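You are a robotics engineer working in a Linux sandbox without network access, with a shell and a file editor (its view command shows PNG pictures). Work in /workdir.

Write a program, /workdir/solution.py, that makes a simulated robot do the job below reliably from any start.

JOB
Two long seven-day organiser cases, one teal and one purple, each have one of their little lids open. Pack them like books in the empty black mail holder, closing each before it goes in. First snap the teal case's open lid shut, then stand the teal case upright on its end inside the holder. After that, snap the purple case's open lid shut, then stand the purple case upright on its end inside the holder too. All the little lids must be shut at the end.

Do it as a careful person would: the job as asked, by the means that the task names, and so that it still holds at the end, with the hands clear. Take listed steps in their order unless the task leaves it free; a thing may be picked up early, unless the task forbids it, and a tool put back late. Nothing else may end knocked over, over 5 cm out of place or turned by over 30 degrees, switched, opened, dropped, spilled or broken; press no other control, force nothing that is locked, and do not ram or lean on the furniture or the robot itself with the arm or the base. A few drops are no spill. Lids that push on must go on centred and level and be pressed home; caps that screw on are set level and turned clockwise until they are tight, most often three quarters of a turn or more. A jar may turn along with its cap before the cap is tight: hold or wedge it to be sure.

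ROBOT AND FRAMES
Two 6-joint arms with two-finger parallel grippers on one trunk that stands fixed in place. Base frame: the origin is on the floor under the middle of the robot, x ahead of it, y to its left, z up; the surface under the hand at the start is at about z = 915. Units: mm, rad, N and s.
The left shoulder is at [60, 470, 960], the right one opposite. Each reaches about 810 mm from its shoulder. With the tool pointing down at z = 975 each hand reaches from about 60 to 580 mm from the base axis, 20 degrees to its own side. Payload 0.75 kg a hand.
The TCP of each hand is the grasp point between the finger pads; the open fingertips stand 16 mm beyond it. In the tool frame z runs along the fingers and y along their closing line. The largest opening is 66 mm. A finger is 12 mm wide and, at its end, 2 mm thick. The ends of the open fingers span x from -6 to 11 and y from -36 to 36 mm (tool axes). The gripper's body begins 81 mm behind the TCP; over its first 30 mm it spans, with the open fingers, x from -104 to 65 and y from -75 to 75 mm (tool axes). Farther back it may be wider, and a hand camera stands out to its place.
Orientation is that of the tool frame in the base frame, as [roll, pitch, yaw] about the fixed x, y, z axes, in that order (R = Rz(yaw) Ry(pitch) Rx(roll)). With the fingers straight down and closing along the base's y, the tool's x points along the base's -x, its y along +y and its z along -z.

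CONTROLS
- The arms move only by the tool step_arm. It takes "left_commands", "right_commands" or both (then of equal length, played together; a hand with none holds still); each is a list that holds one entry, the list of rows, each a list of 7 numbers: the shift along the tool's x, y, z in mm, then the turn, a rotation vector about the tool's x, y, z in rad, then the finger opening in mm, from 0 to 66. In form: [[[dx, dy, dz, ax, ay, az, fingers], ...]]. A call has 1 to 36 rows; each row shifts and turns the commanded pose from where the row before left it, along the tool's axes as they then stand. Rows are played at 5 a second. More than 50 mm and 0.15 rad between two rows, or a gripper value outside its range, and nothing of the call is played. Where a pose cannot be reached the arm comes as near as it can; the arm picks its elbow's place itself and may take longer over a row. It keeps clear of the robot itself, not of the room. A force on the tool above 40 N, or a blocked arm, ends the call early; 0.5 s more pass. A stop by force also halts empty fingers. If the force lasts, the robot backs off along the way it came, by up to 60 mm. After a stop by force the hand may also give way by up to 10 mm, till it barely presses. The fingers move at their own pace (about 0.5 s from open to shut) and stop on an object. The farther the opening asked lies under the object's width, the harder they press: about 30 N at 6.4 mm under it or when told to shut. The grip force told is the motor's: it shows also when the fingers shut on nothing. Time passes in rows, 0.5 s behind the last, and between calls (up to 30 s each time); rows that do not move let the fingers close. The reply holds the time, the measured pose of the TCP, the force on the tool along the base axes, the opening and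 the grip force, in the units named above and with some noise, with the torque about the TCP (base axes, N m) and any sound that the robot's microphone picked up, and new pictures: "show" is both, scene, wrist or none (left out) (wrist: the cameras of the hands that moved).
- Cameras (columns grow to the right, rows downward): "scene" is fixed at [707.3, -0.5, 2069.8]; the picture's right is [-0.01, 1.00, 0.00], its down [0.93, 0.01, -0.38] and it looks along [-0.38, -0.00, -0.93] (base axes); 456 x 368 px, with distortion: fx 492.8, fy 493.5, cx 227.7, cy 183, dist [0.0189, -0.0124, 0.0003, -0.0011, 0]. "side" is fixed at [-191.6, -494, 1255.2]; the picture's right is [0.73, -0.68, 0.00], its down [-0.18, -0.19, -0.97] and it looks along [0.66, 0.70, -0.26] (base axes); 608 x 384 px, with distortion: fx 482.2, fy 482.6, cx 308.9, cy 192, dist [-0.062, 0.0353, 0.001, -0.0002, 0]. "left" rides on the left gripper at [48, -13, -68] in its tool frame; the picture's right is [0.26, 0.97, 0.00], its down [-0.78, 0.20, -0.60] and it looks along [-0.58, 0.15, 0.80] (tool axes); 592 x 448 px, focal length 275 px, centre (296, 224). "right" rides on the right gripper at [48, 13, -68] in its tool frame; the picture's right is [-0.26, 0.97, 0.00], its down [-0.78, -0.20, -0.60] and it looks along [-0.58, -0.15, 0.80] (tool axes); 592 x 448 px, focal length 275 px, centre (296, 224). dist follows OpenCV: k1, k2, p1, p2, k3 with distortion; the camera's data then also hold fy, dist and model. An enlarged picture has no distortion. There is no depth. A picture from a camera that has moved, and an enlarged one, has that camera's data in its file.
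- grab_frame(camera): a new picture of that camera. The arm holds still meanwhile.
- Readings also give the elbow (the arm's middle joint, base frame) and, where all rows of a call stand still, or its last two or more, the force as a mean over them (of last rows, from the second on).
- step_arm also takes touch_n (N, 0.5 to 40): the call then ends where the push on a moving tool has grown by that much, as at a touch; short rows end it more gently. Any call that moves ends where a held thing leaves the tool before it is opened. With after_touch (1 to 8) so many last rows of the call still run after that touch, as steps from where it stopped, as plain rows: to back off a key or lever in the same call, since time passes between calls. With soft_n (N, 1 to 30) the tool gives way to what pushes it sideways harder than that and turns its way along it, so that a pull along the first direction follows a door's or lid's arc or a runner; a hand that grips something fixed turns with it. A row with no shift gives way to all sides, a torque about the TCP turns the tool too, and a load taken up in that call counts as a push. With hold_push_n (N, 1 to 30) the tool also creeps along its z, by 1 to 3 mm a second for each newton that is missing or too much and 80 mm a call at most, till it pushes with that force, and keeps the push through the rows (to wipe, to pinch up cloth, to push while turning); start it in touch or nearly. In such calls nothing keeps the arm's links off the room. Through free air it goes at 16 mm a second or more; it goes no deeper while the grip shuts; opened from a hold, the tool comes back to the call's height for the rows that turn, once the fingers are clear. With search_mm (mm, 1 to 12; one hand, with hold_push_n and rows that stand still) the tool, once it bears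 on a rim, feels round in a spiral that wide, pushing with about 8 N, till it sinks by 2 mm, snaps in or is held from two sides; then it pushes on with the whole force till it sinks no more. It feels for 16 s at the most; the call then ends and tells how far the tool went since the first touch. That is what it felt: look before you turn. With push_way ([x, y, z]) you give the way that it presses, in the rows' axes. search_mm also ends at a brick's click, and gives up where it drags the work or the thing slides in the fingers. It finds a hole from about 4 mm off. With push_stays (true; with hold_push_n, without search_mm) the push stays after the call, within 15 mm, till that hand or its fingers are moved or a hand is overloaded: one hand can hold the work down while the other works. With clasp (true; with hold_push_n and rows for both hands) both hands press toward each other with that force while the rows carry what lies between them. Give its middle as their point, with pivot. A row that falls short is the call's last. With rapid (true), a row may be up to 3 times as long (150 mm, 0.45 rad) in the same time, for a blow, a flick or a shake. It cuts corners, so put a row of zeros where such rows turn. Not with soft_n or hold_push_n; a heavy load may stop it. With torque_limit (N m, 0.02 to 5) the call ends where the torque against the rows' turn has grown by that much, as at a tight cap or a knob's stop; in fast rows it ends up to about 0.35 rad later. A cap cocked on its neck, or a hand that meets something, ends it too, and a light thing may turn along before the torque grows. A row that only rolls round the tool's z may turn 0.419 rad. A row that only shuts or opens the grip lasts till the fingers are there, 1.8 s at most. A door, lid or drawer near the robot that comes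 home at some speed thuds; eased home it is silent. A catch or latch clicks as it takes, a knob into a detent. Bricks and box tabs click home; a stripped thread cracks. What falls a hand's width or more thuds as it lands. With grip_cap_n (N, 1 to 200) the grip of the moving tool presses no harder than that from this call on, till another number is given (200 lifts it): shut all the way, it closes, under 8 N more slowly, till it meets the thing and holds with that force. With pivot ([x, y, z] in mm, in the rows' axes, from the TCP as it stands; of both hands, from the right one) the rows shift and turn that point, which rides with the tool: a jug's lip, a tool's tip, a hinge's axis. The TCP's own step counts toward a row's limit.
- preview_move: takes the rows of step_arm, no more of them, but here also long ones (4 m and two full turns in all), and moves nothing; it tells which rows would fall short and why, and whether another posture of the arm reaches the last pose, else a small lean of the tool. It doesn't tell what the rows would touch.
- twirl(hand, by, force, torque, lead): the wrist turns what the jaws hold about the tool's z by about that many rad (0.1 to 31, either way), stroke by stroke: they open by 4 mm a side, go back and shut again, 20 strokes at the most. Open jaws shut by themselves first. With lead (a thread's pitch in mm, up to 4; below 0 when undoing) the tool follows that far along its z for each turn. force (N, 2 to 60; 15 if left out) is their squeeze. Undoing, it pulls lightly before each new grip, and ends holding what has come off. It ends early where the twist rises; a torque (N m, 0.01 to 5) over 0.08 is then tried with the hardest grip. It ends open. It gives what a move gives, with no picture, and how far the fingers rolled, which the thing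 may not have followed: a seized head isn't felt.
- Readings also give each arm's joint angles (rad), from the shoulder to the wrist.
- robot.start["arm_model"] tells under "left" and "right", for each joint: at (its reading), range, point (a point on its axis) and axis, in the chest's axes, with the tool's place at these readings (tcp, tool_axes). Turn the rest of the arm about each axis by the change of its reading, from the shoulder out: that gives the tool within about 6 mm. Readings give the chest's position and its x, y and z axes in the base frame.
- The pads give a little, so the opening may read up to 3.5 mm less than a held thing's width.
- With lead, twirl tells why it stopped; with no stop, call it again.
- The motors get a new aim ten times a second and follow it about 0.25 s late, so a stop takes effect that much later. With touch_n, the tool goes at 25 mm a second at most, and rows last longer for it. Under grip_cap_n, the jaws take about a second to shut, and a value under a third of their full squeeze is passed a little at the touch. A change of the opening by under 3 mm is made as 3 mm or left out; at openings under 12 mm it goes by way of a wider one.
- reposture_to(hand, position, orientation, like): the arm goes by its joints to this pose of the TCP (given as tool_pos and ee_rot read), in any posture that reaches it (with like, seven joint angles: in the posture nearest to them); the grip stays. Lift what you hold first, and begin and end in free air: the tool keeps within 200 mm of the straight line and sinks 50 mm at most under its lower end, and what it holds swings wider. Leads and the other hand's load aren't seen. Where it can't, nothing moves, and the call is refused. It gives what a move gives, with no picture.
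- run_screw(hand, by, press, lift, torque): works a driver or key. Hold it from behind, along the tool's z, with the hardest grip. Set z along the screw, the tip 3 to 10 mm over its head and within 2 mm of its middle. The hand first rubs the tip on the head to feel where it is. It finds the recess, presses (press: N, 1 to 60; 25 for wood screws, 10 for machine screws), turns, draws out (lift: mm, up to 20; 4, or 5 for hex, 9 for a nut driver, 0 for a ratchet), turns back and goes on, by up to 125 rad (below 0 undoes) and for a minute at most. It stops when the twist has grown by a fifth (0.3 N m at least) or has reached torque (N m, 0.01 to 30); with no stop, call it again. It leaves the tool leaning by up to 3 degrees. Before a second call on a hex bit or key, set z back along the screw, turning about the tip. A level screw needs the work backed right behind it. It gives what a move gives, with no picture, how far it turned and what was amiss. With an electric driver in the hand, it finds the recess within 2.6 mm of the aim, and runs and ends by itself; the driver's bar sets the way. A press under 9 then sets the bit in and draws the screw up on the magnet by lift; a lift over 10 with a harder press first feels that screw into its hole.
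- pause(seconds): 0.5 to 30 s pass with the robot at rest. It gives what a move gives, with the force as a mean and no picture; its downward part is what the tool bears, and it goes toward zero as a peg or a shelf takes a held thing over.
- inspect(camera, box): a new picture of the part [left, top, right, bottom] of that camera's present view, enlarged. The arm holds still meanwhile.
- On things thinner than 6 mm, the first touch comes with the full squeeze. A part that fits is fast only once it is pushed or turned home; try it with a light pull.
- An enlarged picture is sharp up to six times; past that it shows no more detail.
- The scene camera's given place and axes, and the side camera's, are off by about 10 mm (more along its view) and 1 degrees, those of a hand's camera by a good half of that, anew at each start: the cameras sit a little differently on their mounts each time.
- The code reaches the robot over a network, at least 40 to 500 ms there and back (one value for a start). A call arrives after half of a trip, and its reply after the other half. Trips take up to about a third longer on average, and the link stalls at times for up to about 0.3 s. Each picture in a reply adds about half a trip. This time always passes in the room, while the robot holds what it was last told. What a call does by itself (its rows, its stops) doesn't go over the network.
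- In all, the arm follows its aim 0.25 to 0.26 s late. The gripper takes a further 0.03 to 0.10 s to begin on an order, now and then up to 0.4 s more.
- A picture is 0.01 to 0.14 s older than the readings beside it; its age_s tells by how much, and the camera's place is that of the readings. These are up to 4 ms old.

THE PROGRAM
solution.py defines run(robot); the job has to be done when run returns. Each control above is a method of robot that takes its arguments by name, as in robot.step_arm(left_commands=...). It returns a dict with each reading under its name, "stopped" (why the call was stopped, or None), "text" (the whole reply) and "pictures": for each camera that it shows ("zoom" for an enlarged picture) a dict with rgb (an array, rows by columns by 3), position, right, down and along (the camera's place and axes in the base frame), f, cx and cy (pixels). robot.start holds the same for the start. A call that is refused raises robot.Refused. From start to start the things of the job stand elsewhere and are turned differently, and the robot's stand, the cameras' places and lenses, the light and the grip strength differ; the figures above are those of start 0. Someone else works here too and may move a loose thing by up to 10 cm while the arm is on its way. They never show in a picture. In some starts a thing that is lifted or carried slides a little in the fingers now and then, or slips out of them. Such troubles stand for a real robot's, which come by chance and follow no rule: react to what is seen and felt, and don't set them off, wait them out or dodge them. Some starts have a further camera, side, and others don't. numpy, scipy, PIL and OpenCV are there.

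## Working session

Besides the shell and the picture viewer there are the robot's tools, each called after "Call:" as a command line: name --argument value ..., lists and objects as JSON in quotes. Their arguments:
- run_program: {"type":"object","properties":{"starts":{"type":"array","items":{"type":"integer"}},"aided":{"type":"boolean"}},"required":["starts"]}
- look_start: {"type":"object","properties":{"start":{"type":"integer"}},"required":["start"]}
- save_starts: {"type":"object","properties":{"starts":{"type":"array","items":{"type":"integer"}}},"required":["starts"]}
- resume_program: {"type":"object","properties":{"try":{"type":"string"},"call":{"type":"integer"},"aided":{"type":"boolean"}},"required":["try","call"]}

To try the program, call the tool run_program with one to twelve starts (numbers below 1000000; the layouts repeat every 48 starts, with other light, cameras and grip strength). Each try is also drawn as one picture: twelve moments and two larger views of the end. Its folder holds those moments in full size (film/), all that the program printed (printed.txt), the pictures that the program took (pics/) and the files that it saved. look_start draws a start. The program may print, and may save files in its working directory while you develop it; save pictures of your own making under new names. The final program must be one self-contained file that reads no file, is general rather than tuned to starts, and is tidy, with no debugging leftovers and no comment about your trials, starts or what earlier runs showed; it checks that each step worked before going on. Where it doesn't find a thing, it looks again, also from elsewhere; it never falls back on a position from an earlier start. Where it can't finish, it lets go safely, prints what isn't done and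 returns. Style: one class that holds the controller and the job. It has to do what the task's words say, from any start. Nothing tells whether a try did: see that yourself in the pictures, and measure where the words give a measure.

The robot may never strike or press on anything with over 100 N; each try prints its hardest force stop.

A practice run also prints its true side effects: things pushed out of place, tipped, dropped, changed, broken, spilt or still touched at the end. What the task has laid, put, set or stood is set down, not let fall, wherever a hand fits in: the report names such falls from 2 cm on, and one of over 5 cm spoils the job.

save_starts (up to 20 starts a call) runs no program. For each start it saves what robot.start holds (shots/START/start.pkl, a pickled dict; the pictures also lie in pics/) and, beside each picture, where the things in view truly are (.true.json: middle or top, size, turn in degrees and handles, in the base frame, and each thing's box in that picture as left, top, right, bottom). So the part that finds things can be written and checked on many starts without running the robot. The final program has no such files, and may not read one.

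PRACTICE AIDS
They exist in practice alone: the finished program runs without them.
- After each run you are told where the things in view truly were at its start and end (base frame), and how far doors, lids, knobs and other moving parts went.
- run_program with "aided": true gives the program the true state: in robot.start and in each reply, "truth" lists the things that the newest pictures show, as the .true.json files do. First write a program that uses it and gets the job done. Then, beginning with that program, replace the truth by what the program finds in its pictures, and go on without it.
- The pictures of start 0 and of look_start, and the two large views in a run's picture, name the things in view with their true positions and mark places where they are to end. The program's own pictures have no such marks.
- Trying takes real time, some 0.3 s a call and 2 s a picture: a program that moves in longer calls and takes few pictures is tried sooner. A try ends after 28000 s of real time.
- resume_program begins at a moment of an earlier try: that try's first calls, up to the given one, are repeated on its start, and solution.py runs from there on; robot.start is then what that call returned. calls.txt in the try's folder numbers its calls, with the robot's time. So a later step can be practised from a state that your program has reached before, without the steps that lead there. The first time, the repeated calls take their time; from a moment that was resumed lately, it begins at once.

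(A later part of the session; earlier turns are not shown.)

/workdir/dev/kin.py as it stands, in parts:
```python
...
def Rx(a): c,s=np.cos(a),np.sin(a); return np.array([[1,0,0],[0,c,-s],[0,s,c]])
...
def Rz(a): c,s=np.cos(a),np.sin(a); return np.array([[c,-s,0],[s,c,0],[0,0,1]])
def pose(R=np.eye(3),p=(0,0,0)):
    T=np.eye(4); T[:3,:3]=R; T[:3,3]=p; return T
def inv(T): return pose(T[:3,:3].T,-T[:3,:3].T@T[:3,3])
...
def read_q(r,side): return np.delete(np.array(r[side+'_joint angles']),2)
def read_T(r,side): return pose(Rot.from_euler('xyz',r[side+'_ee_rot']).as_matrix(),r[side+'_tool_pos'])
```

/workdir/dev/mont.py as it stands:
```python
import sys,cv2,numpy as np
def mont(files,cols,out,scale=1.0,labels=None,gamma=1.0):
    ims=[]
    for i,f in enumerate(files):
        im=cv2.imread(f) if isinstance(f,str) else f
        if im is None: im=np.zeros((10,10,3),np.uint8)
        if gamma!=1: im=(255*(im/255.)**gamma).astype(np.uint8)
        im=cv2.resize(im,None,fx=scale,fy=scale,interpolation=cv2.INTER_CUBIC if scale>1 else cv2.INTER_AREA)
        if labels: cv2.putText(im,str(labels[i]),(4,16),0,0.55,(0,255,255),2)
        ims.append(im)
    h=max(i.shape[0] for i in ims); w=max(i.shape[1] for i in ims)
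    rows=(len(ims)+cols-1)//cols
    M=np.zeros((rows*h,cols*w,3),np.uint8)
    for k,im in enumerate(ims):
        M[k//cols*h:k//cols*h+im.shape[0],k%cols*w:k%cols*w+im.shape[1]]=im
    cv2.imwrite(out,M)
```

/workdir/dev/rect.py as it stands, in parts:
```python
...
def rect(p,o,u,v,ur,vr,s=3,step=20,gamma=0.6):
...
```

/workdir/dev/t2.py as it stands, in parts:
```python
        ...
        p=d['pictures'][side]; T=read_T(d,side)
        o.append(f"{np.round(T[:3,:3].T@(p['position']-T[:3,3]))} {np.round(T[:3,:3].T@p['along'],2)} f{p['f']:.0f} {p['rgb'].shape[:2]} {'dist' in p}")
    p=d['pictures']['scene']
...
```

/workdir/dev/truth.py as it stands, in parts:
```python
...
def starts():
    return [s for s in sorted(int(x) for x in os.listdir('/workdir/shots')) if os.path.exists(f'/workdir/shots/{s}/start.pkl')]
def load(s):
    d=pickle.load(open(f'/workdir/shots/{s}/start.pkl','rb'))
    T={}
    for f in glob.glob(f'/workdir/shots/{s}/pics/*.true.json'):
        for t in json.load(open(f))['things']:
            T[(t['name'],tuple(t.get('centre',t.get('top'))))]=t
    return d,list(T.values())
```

View /workdir/dev/m1.png

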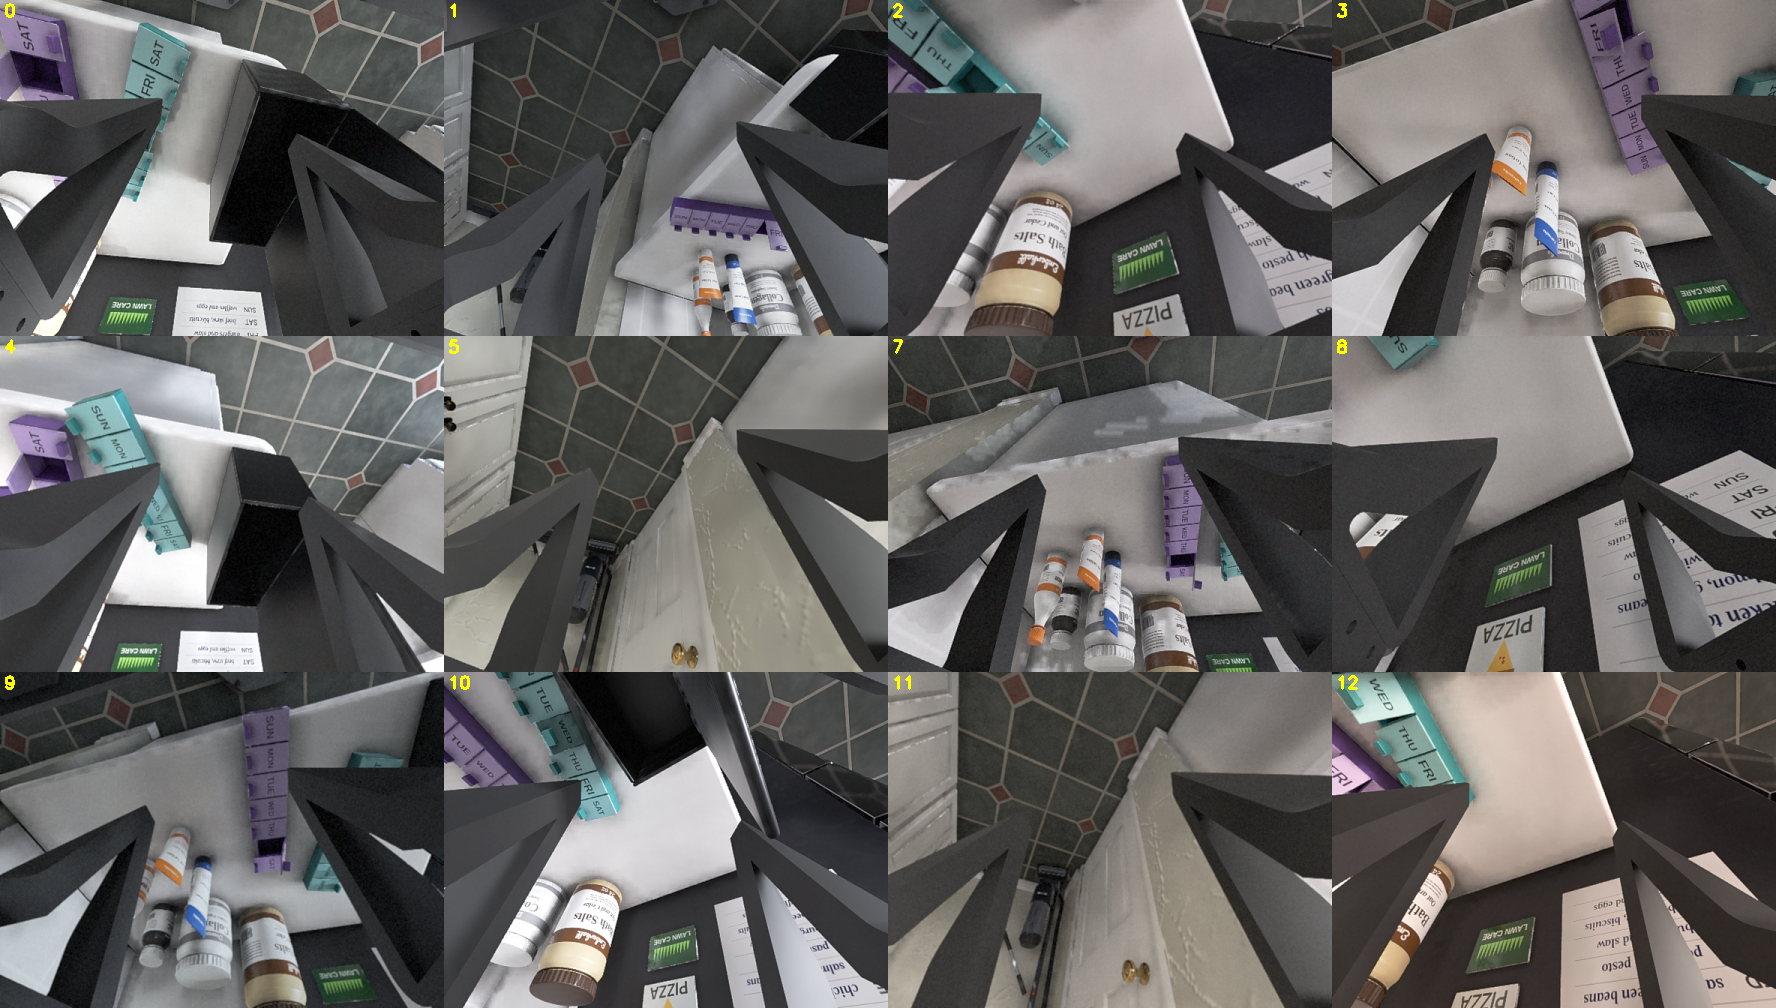

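```bash
cd /workdir/dev; cat > t3.py <<'E'
from rect import *
L=pickle.load(open('../runs/004_start0/probe0.pkl','rb'))
Z=[l['pictures']['zoom'] for l in L]
ex,ey,ez=np.eye(3)
ims=[rect(Z[2],np.array([400,-130,944.]),ex,ey,(-140,140),(-50,50),4,10),
     rect(Z[1],np.array([400,-152,915.]),ex,-ez,(-150,130),(-90,10),4,10),
     rect(Z[0],np.array([375,80,915.]),ex,-ez,(-140,140),(-150,30),4,10)]
cv2.imwrite('m1.png',np.vstack(ims))
E
python3 t3.py
```

```text
(no output)
```

View /workdir/dev/m1.png

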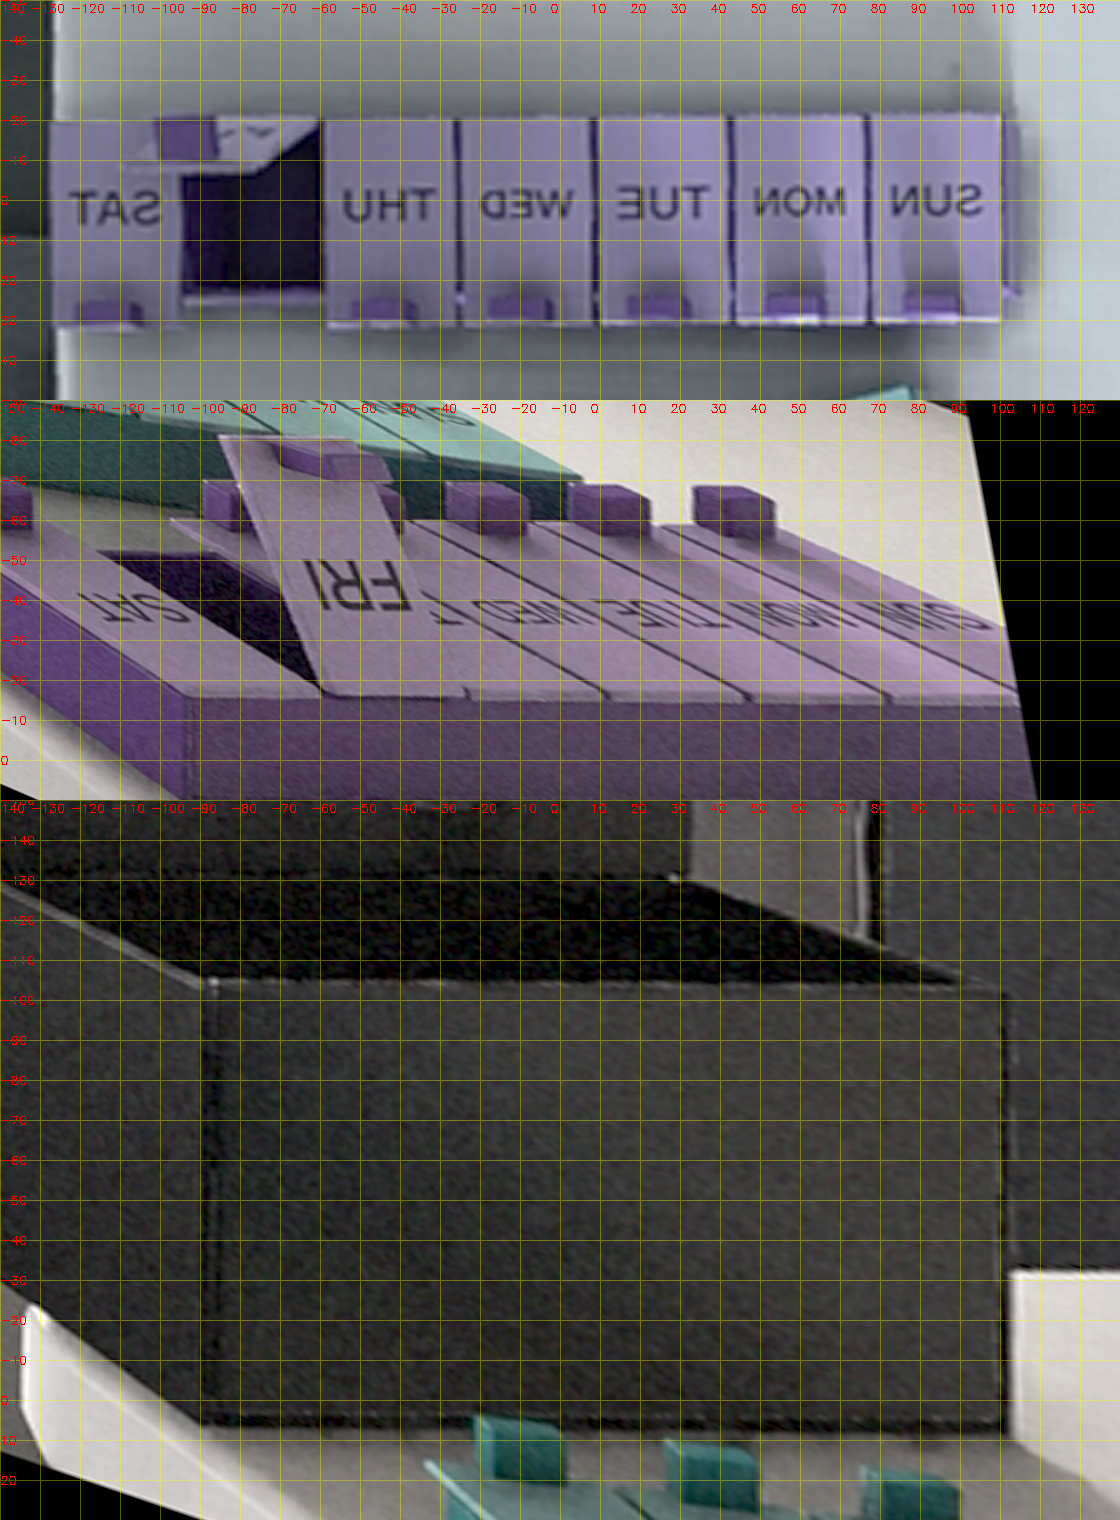

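```bash
cd /workdir/dev; cat > vis.py <<'E'
import cv2
TOP=915.0
CASE=np.array([238.,44.,26.]); LID=dict(l=52.,w=32.8,t=2.,tab=(14.,5.,11.),tab_at=49.)
HOLDER=dict(l=200.,w=80.,h=110.,plate=250.,t=3.)
def box(lo,hi,T=np.eye(4)):
    lo,hi=np.array(lo,float),np.array(hi,float)
    return T@pose(p=(lo+hi)/2),(hi-lo)/2
def lid_frame(i,angle=0.):
    "x along the case, -y along the lid, origin on the hinge"
    return pose(Rx(-angle),(34.*(i-3),22,27))
def case_boxes(lid=None,angle=np.radians(70)):
    out=[box((-119,-22,0),(119,22,26))]
    a,b,c=LID['tab']
    for i in range(7):
        F=lid_frame(i,angle if i==lid else 0)
        out.append(box((-LID['w']/2,-LID['l'],-1),(LID['w']/2,0,1),F))
        out.append(box((-a/2,-LID['tab_at']-b/2,1),(a/2,-LID['tab_at']+b/2,1+c),F))
    return out
def holder_boxes():
    l,w,h,H,t=HOLDER['l']/2,HOLDER['w']/2,HOLDER['h'],HOLDER['plate'],HOLDER['t']
    return [box((-l,-w,0),(l,-w+t,h)),box((-l,-w+t,0),(-l+t,w-t,h)),box((l-t,-w+t,0),(l,w-t,h)),box((-l,w-t,0),(l,w,H)),box((-l,-w,0),(l,w,4))]
def apply(T,X): return np.asarray(X)@T[:3,:3].T+T[:3,3]
SIGNS=np.array([[a,b,c] for a in(-1,1) for b in(-1,1) for c in(-1,1)],float)
def corners(b): return apply(b[0],SIGNS*b[1])
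def edge_points(boxes,step):
    P,D=[],[]
    for T,h in boxes:
        for k in range(3):
            if h[k]<2: continue
            n=max(1,int(2*h[k]/step)); t=((np.arange(n)+.5)/n*2-1)*h[k]
            for s in SIGNS[SIGNS[:,k]>0]:
                X=np.tile(s*h,(n,1)); X[:,k]=t
                P.append(apply(T,X)); D.append(np.tile(T[:3,k],(n,1)))
    return np.vstack(P),np.vstack(D)
def cast(boxes,origin,rays):
    "first box hit by each ray (-1: none), the ray parameter and the face"
    best=np.full(len(rays),np.inf); which=np.full(len(rays),-1); face=np.zeros(len(rays),int)
    for i,(T,h) in enumerate(boxes):
        o=(origin-T[:3,3])@T[:3,:3]; d=rays@T[:3,:3]; d=np.where(abs(d)<1e-9,1e-9,d)
        a=(-np.sign(d)*h-o)/d; near=a.max(1); far=((np.sign(d)*h-o)/d).min(1)
        hit=(near<far)&(near>0)&(near<best)
        best[hit]=near[hit]; which[hit]=i; k=a[hit].argmax(1); face[hit]=2*k+(d[hit,k]<0)
    return which,best,face
def make_view(p):
    rgb=np.ascontiguousarray(p['rgb']); K=np.array([[p['f'],0,p['cx']-.5],[0,p.get('fy',p['f']),p['cy']-.5],[0,0,1]])
    if 'dist' in p: rgb=cv2.undistort(rgb,K,np.array(p['dist'],float))
    U,_,Vt=np.linalg.svd(np.c_[p['right'],p['down'],p['along']])
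    im=cv2.GaussianBlur(rgb.astype(np.float32),(0,0),0.7)
    px=im[::3,::3].reshape(-1,3); y=px.mean(1)
    ok=(y>70)&(px.max(1)<250)&(np.ptp(px,axis=1)<0.3*y)
    if ok.sum()>100:
        px=px[ok]; px=px[px.mean(1)>=np.median(px.mean(1))]
        white=np.median(px/px.mean(1,keepdims=True),0); im=im/white.astype(np.float32)
    return dict(T=pose(U@Vt,p['position']),K=K,im=im,rgb=rgb)
def tint(im,colour):
    "0..1: how surely the pixels have a case's colour"
    r,g,b=im[...,0],im[...,1],im[...,2]; y=(r+g+b)/3+25
    c=(np.minimum(g,b+0.05*y)-r)/y-np.maximum(0,b-g-.12*y)/y if colour=='teal' else (np.minimum(r+.08*y,b)-g)/y-np.maximum(0,r-b)/y
    if colour=='purple': c=np.minimum(c,(r-g)/y*4+.1)
    lo,hi=(0.06,0.17) if colour=='teal' else (0.1,0.2)
    return np.clip((c-lo)/(hi-lo),0,1)
def pix(K,X): return X[...,:2]/np.maximum(X[...,2:],1.)*K[[0,1],[0,1]]+K[:2,2]
def rays_of(K,u): return np.c_[(u-K[:2,2])/K[[0,1],[0,1]],np.ones(len(u))]
def sample(im,u):
    u=np.asarray(u,np.float32); sh=u.shape[:-1]; u=u.reshape(sh[0],-1,2)
    return cv2.remap(im,u,None,cv2.INTER_LINEAR,borderMode=cv2.BORDER_REPLICATE).reshape(sh+im.shape[2:])
def seen_edges(view,M,boxes,P,D,gap=1.5):
    "M: object->camera. visible edge samples with pixel, normal and the (box,face) on either side"
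    K=view['K']; X=apply(M,P); u=pix(K,X); h,w=view['im'].shape[:2]
    t=pix(K,X+D@M[:3,:3].T)-u; L=np.linalg.norm(t,axis=1)
    ok=(X[:,2]>15)&(u>4).all(1)&(u<(w-5,h-5)).all(1)&(L*X[:,2]/K[0,0]>.2)
    if 'hidden' in view: ok[ok]=view['hidden'][u[ok,1].astype(int),u[ok,0].astype(int)]==0
    eye=inv(M)[:3,3]; i=np.flatnonzero(ok)
    i=i[cast(boxes,eye,P[i]-eye)[1]>1-1.0/X[i,2]]
    n=(t[i]/L[i,None])@[[0,1],[-1,0]]; u=u[i]
    sides=[cast(boxes,eye,rays_of(K,u+s*gap*n)@M[:3,:3]) for s in(-1,1)]
    return i,u,n,sides
def profiles(im,u,n,reach):
    s=np.arange(-reach,reach+1.); t=n@[[0,1],[-1,0]]
    return sum(sample(im,(u+k*t)[:,None]+s[None,:,None]*n[:,None]) for k in(-1.5,0,1.5))/3
def peak(score,fine,reach):
    "offset of the best candidate in each profile, refined on 'fine'"
    m=score.shape[1]//2; s=np.arange(-m,m+1); r=np.arange(len(score))
    k=(score*np.exp(-.5*(s/(.9*reach))**2)*(abs(s)<=reach)).argmax(1); val=score[r,k]
    k=np.clip(k,2,2*m-2); k=k+np.stack([fine[r,k+j] for j in(-1,0,1)],1).argmax(1)-1
    a,b,c=fine[r,k-1],fine[r,k],fine[r,k+1]
    return s[k]+np.clip(.5*(a-c)/np.minimum(a-2*b+c,-1e-6),-.5,.5),val
def shifted(A,k): return np.roll(A,-k,axis=1)
def match_case(view,M,colour,lid,reach,details=True):
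    boxes=case_boxes(lid); scale=view['K'][0,0]/max(60,np.linalg.norm(M[:3,3]))
    P,D=edge_points(boxes,np.clip(6/scale,2.5,6)); ne=len(P)
    ys=np.linspace(-27,19,12)
    S=np.array([(34.*(i-2.5),y,27.8) for i in range(6) if lid not in(i,i+1) for y in ys])
    P=np.vstack([P,S]); D=np.vstack([D,np.tile((0,1,0),(len(S),1))])
    i,u,n,(A,B)=seen_edges(view,M,boxes,P,D)
    if len(i)<5: return None
    kind=[np.where(s[0]<0,0,np.where(s[0]%2==1,2,1)) for s in(A,B)]   # 0 none, 1 dark, 2 light lid
    flip=kind[0]<kind[1]; n[flip]*=-1; hi,lo=np.maximum(*kind),np.minimum(*kind)
    seam=i>=ne; outline=~seam&(lo==0)&(hi>0)
    near_seam=(abs((P[i,0]+119+17)%34-17)<1.5)&(abs(P[i,0])<110)&(P[i,2]<29)&(abs(D[i,1])>.9)
    top=np.where(flip,B[2],A[2])==5
    step=~seam&(lo==1)&(hi==2)&~near_seam&top
    keep=(outline&~near_seam)|(details&(seam|step))
    i,u,n,seam,outline=i[keep],u[keep],n[keep],seam[keep],outline[keep]
    if len(i)<5: return None
    I=profiles(view['im'],u,n,reach+5); C=tint(I,colour); Y=np.log(I.mean(2)+15)
    grad=np.linalg.norm(shifted(I,1)-shifted(I,-1),axis=2)
    inner=(shifted(C,-2)+shifted(C,-3))/2; outer=(shifted(C,2)+shifted(C,3))/2
    edge=np.maximum(inner-outer,0)*np.minimum(1,.4+grad/60)*(1+grad/400)
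    fall=np.maximum(shifted(Y,-1)-shifted(Y,1),0)*inner*outer*2
    w=int(np.clip(round(1.3*scale+.5),2,4))
    dark=np.maximum(np.minimum(shifted(Y,w),shifted(Y,-w))-Y,0)*shifted(C,w)*shifted(C,-w)*3
    score=np.where(outline[:,None],edge,np.where(seam[:,None],dark,fall))
    off,val=peak(score,np.where(seam[:,None],-Y,grad),reach)
    ok=val>.2
    if 'hidden' in view: ok&=sample(view['hidden'],(u+off[:,None]*n)[:,None])[:,0]==0
    return dict(P=P[i][ok],n=n[ok],u=(u+off[:,None]*n)[ok],tried=len(i))
def match_holder(view,M,reach):
    boxes=holder_boxes(); scale=view['K'][0,0]/max(60,np.linalg.norm(M[:3,3]))
    l,w,h,H,t=HOLDER['l']/2,HOLDER['w']/2,HOLDER['h'],HOLDER['plate'],HOLDER['t']
    shape=[box((-l,-w,0),(l,w-t,h)),box((-l,w-t,0),(l,w,H))]
    P,D=edge_points(shape,np.clip(6/scale,3,8)); ne=len(P)
    P2,D2=edge_points([box((-l+t,-w+t,h),(l-t,w-t,h))],np.clip(6/scale,3,8))
    P2,k=np.unique(P2,axis=0,return_index=True); P=np.vstack([P,P2]); D=np.vstack([D,D2[k]])
    i,u,n,(A,B)=seen_edges(view,M,shape,P,D)
    if len(i)<5: return None
    mouth=i>=ne; outline=~mouth&((A[0]<0)!=(B[0]<0))
    centre=pix(view['K'],apply(M,P[i]*(.98,.9,1)))
    flip=np.where(mouth,((centre-u)*n).sum(1)>0,A[0]<0); n[flip]*=-1
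    keep=outline|mouth; i,u,n,mouth=i[keep],u[keep],n[keep],mouth[keep]
    if len(i)<5: return None
    I=profiles(view['im'],u,n,reach+5); G=I.mean(2); Y=np.log(G+8)
    plain=1-np.maximum(tint(I,'teal'),tint(I,'purple'))
    rise=np.maximum(shifted(Y,1)+shifted(Y,2)-shifted(Y,-1)-shifted(Y,-2),0)/2*shifted(plain,2)*shifted(plain,3)
    inside=np.minimum(shifted(G,-3),shifted(G,-2))
    rise=rise*np.clip((110-inside)/40,0,1)*np.where(mouth[:,None],np.clip((110-shifted(G,3))/40,0,1),1)
    off,val=peak(rise,shifted(G,1)-shifted(G,-1),reach)
    ok=val>.18
    if 'hidden' in view: ok&=sample(view['hidden'],(u+off[:,None]*n)[:,None])[:,0]==0
    return dict(P=P[i][ok],n=n[ok],u=(u+off[:,None]*n)[ok],tried=len(i),w=np.where(mouth[ok],.4,np.clip(val[ok],.3,1)))
def frame(T,sigma):
    "a pose to be adjusted; sigma: prior spread of the shift (mm) and the turn (deg) along the base axes"
    s=np.array(sigma,float)*np.repeat((1,np.pi/180),3)
    return dict(T=T.copy(),T0=T.copy(),info=np.diag(1/s**2))
def twist(A,B): return np.r_[B[:3,3]-A[:3,3],Rot.from_matrix(B[:3,:3]@A[:3,:3].T).as_rotvec()]
def nudge(T,d): return pose(Rot.from_rotvec(d[3:]).as_matrix()@T[:3,:3],T[:3,3]+d[:3])
def adjust(links,reaches=(24,14,8,5,3,3)):
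    "links: dict(view, cam frame, mount, obj frame, match(view,M,reach))"
    frames=list({id(f):f for l in links for f in(l['cam'],l['obj'])}.values()); at={id(f):6*k for k,f in enumerate(frames)}
    for reach in reaches:
        for l in links: l['m']=l['match'](l['view'],inv(l['cam']['T']@l['mount'])@l['obj']['T'],reach)
        for width in(reach/2,reach/3,reach/4):
            A=np.zeros((6*len(frames),)*2); b=np.zeros(len(A))
            for f in frames:
                k=slice(at[id(f)],at[id(f)]+6); A[k,k]+=f['info']; b[k]-=f['info']@twist(f['T0'],f['T'])
            for l in links:
                m=l['m']; l['good']=0; l['share']=0; l['rms']=9
                if m is None or not len(m['P']): continue
                K=l['view']['K']; C=l['cam']['T']@l['mount']; W=apply(l['obj']['T'],m['P']); X=apply(inv(C),W)
                r=((m['u']-pix(K,X))*m['n']).sum(1)
                g=m['n']*K[[0,1],[0,1]]/X[:,2:]; g=np.c_[g,-(g*X[:,:2]).sum(1)/X[:,2]]@C[:3,:3].T
                J=np.zeros((len(r),len(A)))
                for f,s in((l['obj'],1),(l['cam'],-1)): J[:,at[id(f)]:at[id(f)]+6]=s*np.c_[g,np.cross(W-f['T'][:3,3],g)]
                width=max(width,.9); w=m.get('w',1)/(1+(r/width)**2)**2/(2.0*width)**2
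                A+=J.T@(J*w[:,None]); b+=J.T@(r*w)
                good=abs(r)<1.5; l['good']=good.sum(); l['share']=good.sum()/m['tried']; l['rms']=np.sqrt((r[good]**2).mean()) if good.any() else 9; l['r']=r
            d=np.linalg.solve(A,b)
            for f in frames: f['T']=nudge(f['T'],d[at[id(f)]:at[id(f)]+6])
    cov=np.linalg.inv(A)
    for f in frames: k=slice(at[id(f)],at[id(f)]+6); f['cov']=cov[k,k]
def finger_points(gap):
    out=[]
    for s in(-1,1):
        out.append(np.array([(x,s*(gap/2+y),z) for x,y,z in [(-4,0,16),(9,0,16),(-4,2.5,16),(9,2.5,16),(-27,6,-52),(33,6,-45),(-24,28,-45),(30,28,-45),(-22,7,-75),(26,7,-75),(-22,28,-75),(26,28,-75)]]))
    return out
def hide(view,hulls,grow):
    "hulls: point sets in the camera frame"
    m=np.zeros(view['im'].shape[:2],np.uint8)
    for X in hulls:
        front=X[X[:,2]>5]; back=X[X[:,2]<=5]
        if not len(front): continue
        cut=[a+(b-a)*(a[2]-5)/(a[2]-b[2]) for a in front for b in back]
        u=pix(view['K'],np.vstack([front]+cut))
        cv2.fillConvexPoly(m,cv2.convexHull(np.clip(u,-2e4,2e4).astype(np.int32)),1)
    view['hidden']=cv2.dilate(m,cv2.getStructuringElement(cv2.MORPH_ELLIPSE,(2*grow+1,)*2))
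E
cat > dbg.py <<'E'
import sys; sys.path.insert(0,'/workdir/dev')
exec(open('/workdir/dev/kin.py').read()); exec(open('/workdir/dev/vis.py').read())
import pickle
from mont import mont
np.set_printoptions(suppress=True,linewidth=170)
def draw(links,s=1.5):
    v=links[0]['view']; im=(255*(v['rgb'][...,::-1]/255.)**.7).astype(np.uint8)
    if 'hidden' in v: im[v['hidden']>0,0]=120
    im=cv2.resize(im,None,fx=s,fy=s,interpolation=cv2.INTER_CUBIC)
    for l in links:
        m=l.get('m')
        if m is None or not len(m['P']): continue
        u=pix(v['K'],apply(inv(l['cam']['T']@l['mount'])@l['obj']['T'],m['P']))
        for a,b,r in zip(u,m['u'],l['r']):
            p=tuple(np.round((a+.5)*s-.5).astype(int).tolist()); cv2.circle(im,p,1,(0,255,0) if abs(r)<1.5 else (0,0,255),-1)
    return im
def true_objs(T):
    out={}
    cases=[t for t in T if t['name']=='pill organiser']
    for t in cases:
        F=pose(Rz(np.radians(t['yaw'])),(*t['centre'][:2],915))
        best=min((l for l in T if l['name'].endswith(' lid')),key=lambda l:abs(apply(inv(F),l['pivot'])[1]-22)+max(0,abs(apply(inv(F),l['pivot'])[0])-105))
        out['purple' if best['name'].startswith('spare') else 'teal']=F
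    for t in T:
        if t['name']=='mail holder': out['holder']=pose(Rz(np.radians(t['yaw'])),(*t.get('centre',t.get('top'))[:2],915))
    return out
OPEN={'teal':3,'purple':5}
def matcher(n,lid='open'):
    if n=='holder': return match_holder
    return lambda v,M,r: match_case(v,M,n,OPEN[n] if lid=='open' else None,r,r<=8)
def deg6(d): return np.round(np.r_[d[:3],np.degrees(d[3:])],1)
E
cat > t4.py <<'E'
from dbg import *; import truth
d,T=truth.load(25); O=true_objs(T)
L=pickle.load(open('../runs/005_start25/log.pkl','rb'))
ims=[]
for l in L:
    if l['cam']!='right': continue
    v=make_view(l['pic']); Tt=read_T(l['r'],'right'); mount=inv(Tt)@v['T']
    hide(v,[apply(inv(mount),X) for X in finger_points(l['r']['right_width'])],8)
    cam=frame(Tt,[6]*3+[4]*3)
    links=[dict(view=v,cam=cam,mount=mount,obj=frame(O[n],[.5,.5,.1,.05,.05,.3]),match=matcher(n)) for n in O]
    adjust(links,(30,20,14,8,8,5,3,3))
    e=twist(Tt,cam['T'])
    print(l['tag'].ljust(10),np.round(read_q(l['r'],'right'),2),deg6(e),'tool',np.round(np.degrees(Tt[:3,:3].T@e[3:]),1),[(int(k['good']),round(float(k['share']),2)) for k in links])
    ims.append(draw(links,1))
mont(ims[:12],4,'m1.png',0.78)
E
time python3 t4.py
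```

```text
down       [ 0.51 -0.04  1.4   0.    1.8   0.51] [ 9.6  0.5 -6.4 -1.1  0.1 -2.7] tool [1.1 0.1 2.7] [(65, 0.94), (103, 0.72), (0, 0.0)]
45         [ 0.75  0.11  1.54 -0.24  0.73  0.35] [ 8.4  6.1  0.8  0.5  0.2 -0.9] tool [ 0.3 -0.1  1. ] [(118, 0.91), (10, 0.91), (3, 0.08)]
closed     [ 0.74  0.1   2.09 -2.91  0.64  2.95] [ 0.3 -0.1  0.   0.1  0.5 -0.4] tool [0.4 0.3 0.4] [(0, 0.0), (0, 0.0), (18, 0.64)]
0,90,0     [0.76 0.42 0.92 0.   1.8  0.76] [10.6 -1.5 -7.9 -0.6 -0.4 -2.7] tool [ 0.6 -0.4  2.7] [(75, 0.85), (93, 0.52), (31, 1.0)]
0,90,40    [0.75 0.42 0.92 0.   1.81 1.46] [ 8.2 -3.8 -6.8 -2.3 -0.8 -2.5] tool [ 1.2 -2.1  2.5] [(134, 0.75), (127, 0.83), (0, 0.0)]
0,90,-40   [0.75 0.42 0.93 0.   1.8  0.05] [ 6.5  2.2 -8.2  0.  -0.6 -2.3] tool [ 0.4 -0.5  2.3] [(63, 0.88), (193, 0.84), (21, 0.81)]
0,90,0     [0.78 0.08 1.51 0.   1.56 0.78] [10.2  0.8 -5.7 -1.5 -0.5 -2.4] tool [ 1.5 -0.5  2.4] [(14, 0.88), (49, 0.64), (14, 0.74)]
0,90,0     [0.67 0.46 0.98 0.   1.7  0.66] [ 9.1 -0.5 -7.6 -0.9 -1.1 -2.4] tool [ 0.9 -1.1  2.4] [(97, 0.87), (112, 0.68), (11, 1.0)]
0,70,0     [ 0.84  0.15  1.42 -0.27  1.34  0.87] [10.9 -3.3 -5.5  1.  -2.1 -1.9] tool [-0.3 -2.1  2.2] [(118, 0.89), (124, 0.74), (6, 0.38)]
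0,50,0     [ 0.92  0.07  1.64 -0.64  1.05  1.13] [13.9 -0.5  2.   0.9 -0.7 -1.7] tool [ 0.4 -0.7  1.8] [(149, 0.97), (133, 0.79), (0, 0.0)]
40,60,0    [ 0.69  0.02  1.62  0.    0.96 -0.01] [10.3  7.7 -3.9  0.1  0.9 -1.8] tool [0.4 0.6 1.8] [(84, 0.81), (87, 0.88), (36, 0.9)]
-30,70,0   [ 0.89  0.46  0.97 -0.35  1.66  1.37] [12.2 -7.  -3.1  0.  -1.  -2.4] tool [ 0.3 -0.9  2.5] [(191, 0.75), (154, 0.87), (0, 0.0)]
0,90,0     [0.75 0.43 0.91 0.   1.82 0.75] [10.5 -1.6 -8.  -0.7 -0.3 -2.7] tool [ 0.6 -0.3  2.7] [(74, 0.87), (86, 0.49), (30, 1.0)]
real	0m4.185s
user	0m3.831s
sys	0m0.268s
```

View /workdir/dev/m1.png

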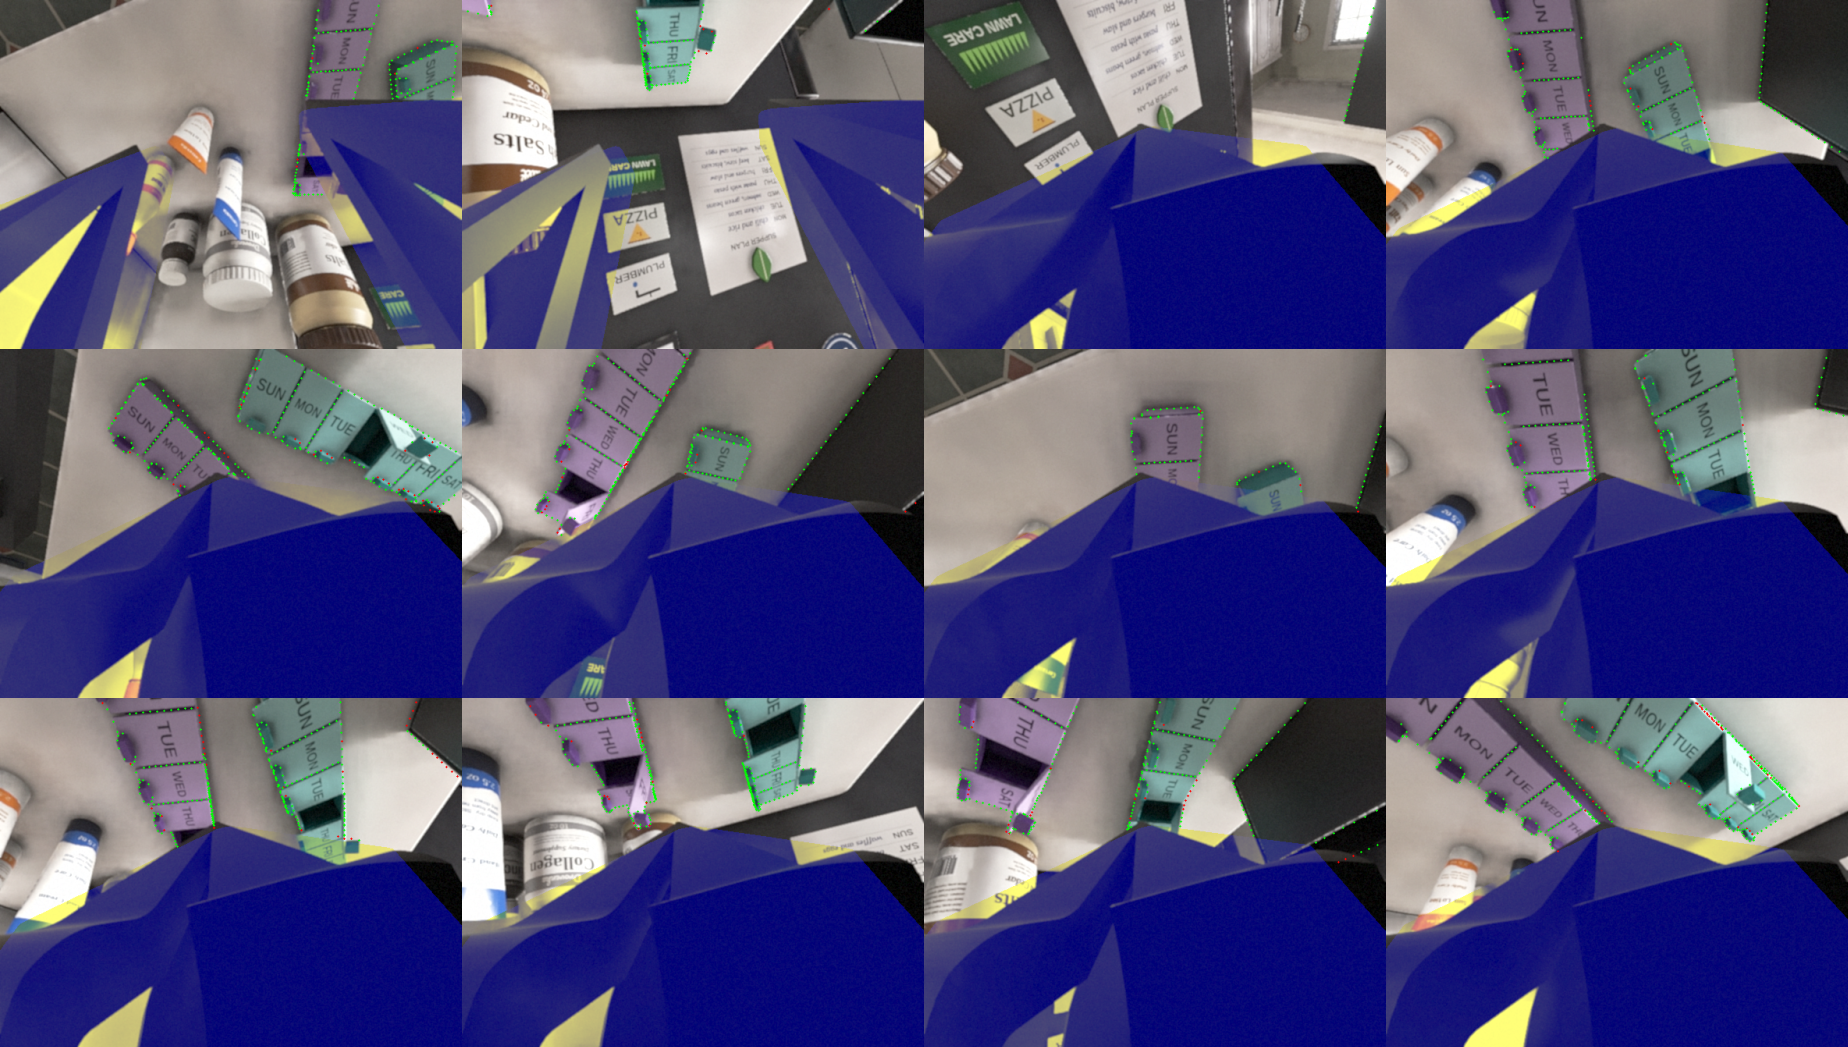

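```bash
cd /workdir/dev; cat > t5.py <<'E'
from dbg import *; import truth, dbg
links=[]
def add(pic,O,Tt=None,w=66):
    v=make_view(pic)
    if Tt is not None:
        mount=inv(Tt)@v['T']; hide(v,[apply(inv(mount),X) for X in finger_points(w)],16); cam=frame(Tt,[8]*3+[3]*3)
    else: mount=np.eye(4); cam=frame(v['T'],[10]*3+[1]*3)
    ls=[dict(view=v,cam=cam,mount=mount,obj=frame(O[n],[.5,.5,.1,.05,.05,.3]),match=matcher(n),name=n) for n in O]
    adjust(ls,(40,30,20,14,8,8,5,3,3)); links.append(ls)
d,T=truth.load(25); O=true_objs(T)
for l in pickle.load(open('../runs/005_start25/log.pkl','rb'))[5:]:
    if l['cam']=='right' and l['tag']!='closed': add(l['pic'],O,read_T(l['r'],'right'),l['r']['right_width'])
d,T=truth.load(0); O=true_objs(T)
Z=[l['pictures']['zoom'] for l in pickle.load(open('../runs/004_start0/probe0.pkl','rb'))]
for z in Z[:3]: add(z,O)
for s in (0,4,10,13,15):
    d,T=truth.load(s); add(d['pictures']['left'],true_objs(T),read_T(d,'left')); add(d['pictures']['side'],true_objs(T))
def score(which):
    c=0
    for ls in links:
        adjust(ls,(3,))
        for l in ls:
            if (l['name']=='holder')==(which=='holder') and l['m'] is not None and len(l['m']['P']): c+=np.exp(-l['r']**2/2/.6**2).sum()/1.0-0.5*len(l['r'])
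    return round(c)
def scan(D,k,vals,which,i=None):
    out=[]
    def setv(x):
        if i is None: D[k]=x
        else: t=list(D[k]); t[i]=x; D[k]=tuple(t)
    for x in vals: setv(x); out.append(score(which))
    setv(vals[int(np.argmax(out))]); print(k,i,dict(zip(vals,out)))
scan(LID,'l',[51,51.5,52,52.5,53],'c'); scan(LID,'tab_at',[48,48.5,49,49.5,50],'c'); scan(LID,'tab',[9,10,11,12],'c',2); scan(LID,'tab',[3,4,5,6],'c',1); scan(LID,'tab',[13,14,15,16],'c',0); scan(LID,'w',[32.4,32.8,33.2],'c')
scan(HOLDER,'h',[106,108,110,112,114],'holder'); scan(HOLDER,'t',[2,3,4],'holder'); scan(HOLDER,'l',[199,200,201],'holder');scan(HOLDER,'w',[79,80,81],'holder')
print(LID,HOLDER)
mont([draw(links[k],1.5) for k in (10,11,12,13)],2,'m1.png',1)
E
time python3 t5.py
cat > t6.py <<'E'
from dbg import *; import truth
ims=[]
for side in ('left','right'):
    A=np.median([truth.load(s)[0]['pictures'][side]['rgb'] for s in truth.starts()],0).astype(np.uint8)
    ims.append(A[...,::-1].copy())
mont(ims,2,'m2.png',1.5,gamma=.6)
E
python3 t6.py
```

```text
l None {51: 1151, 51.5: 1304, 52: 1319, 52.5: 1208, 53: 1078}
tab_at None {48: 988, 48.5: 1166, 49: 1319, 49.5: 1349, 50: 1158}
tab 2 {9: 1171, 10: 1304, 11: 1362, 12: 1266}
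tab 1 {3: 1055, 4: 1246, 5: 1359, 6: 1170}
tab 0 {13: 1364, 14: 1366, 15: 1235, 16: 1157}
w None {32.4: 1347, 32.8: 1370, 33.2: 1344}
h None {106: -44, 108: 139, 110: 267, 112: 112, 114: 5}
t None {2: 183, 3: 276, 4: 220}
l None {199: 289, 200: 280, 201: 220}
w None {79: 352, 80: 295, 81: 194}
{'l': 52, 'w': 32.8, 't': 2.0, 'tab': (14, 5, 11), 'tab_at': 49.5} {'l': 199, 'w': 79, 'h': 110, 'plate': 250.0, 't': 3}
real	0m23.604s
user	0m23.566s
sys	0m0.208s
```

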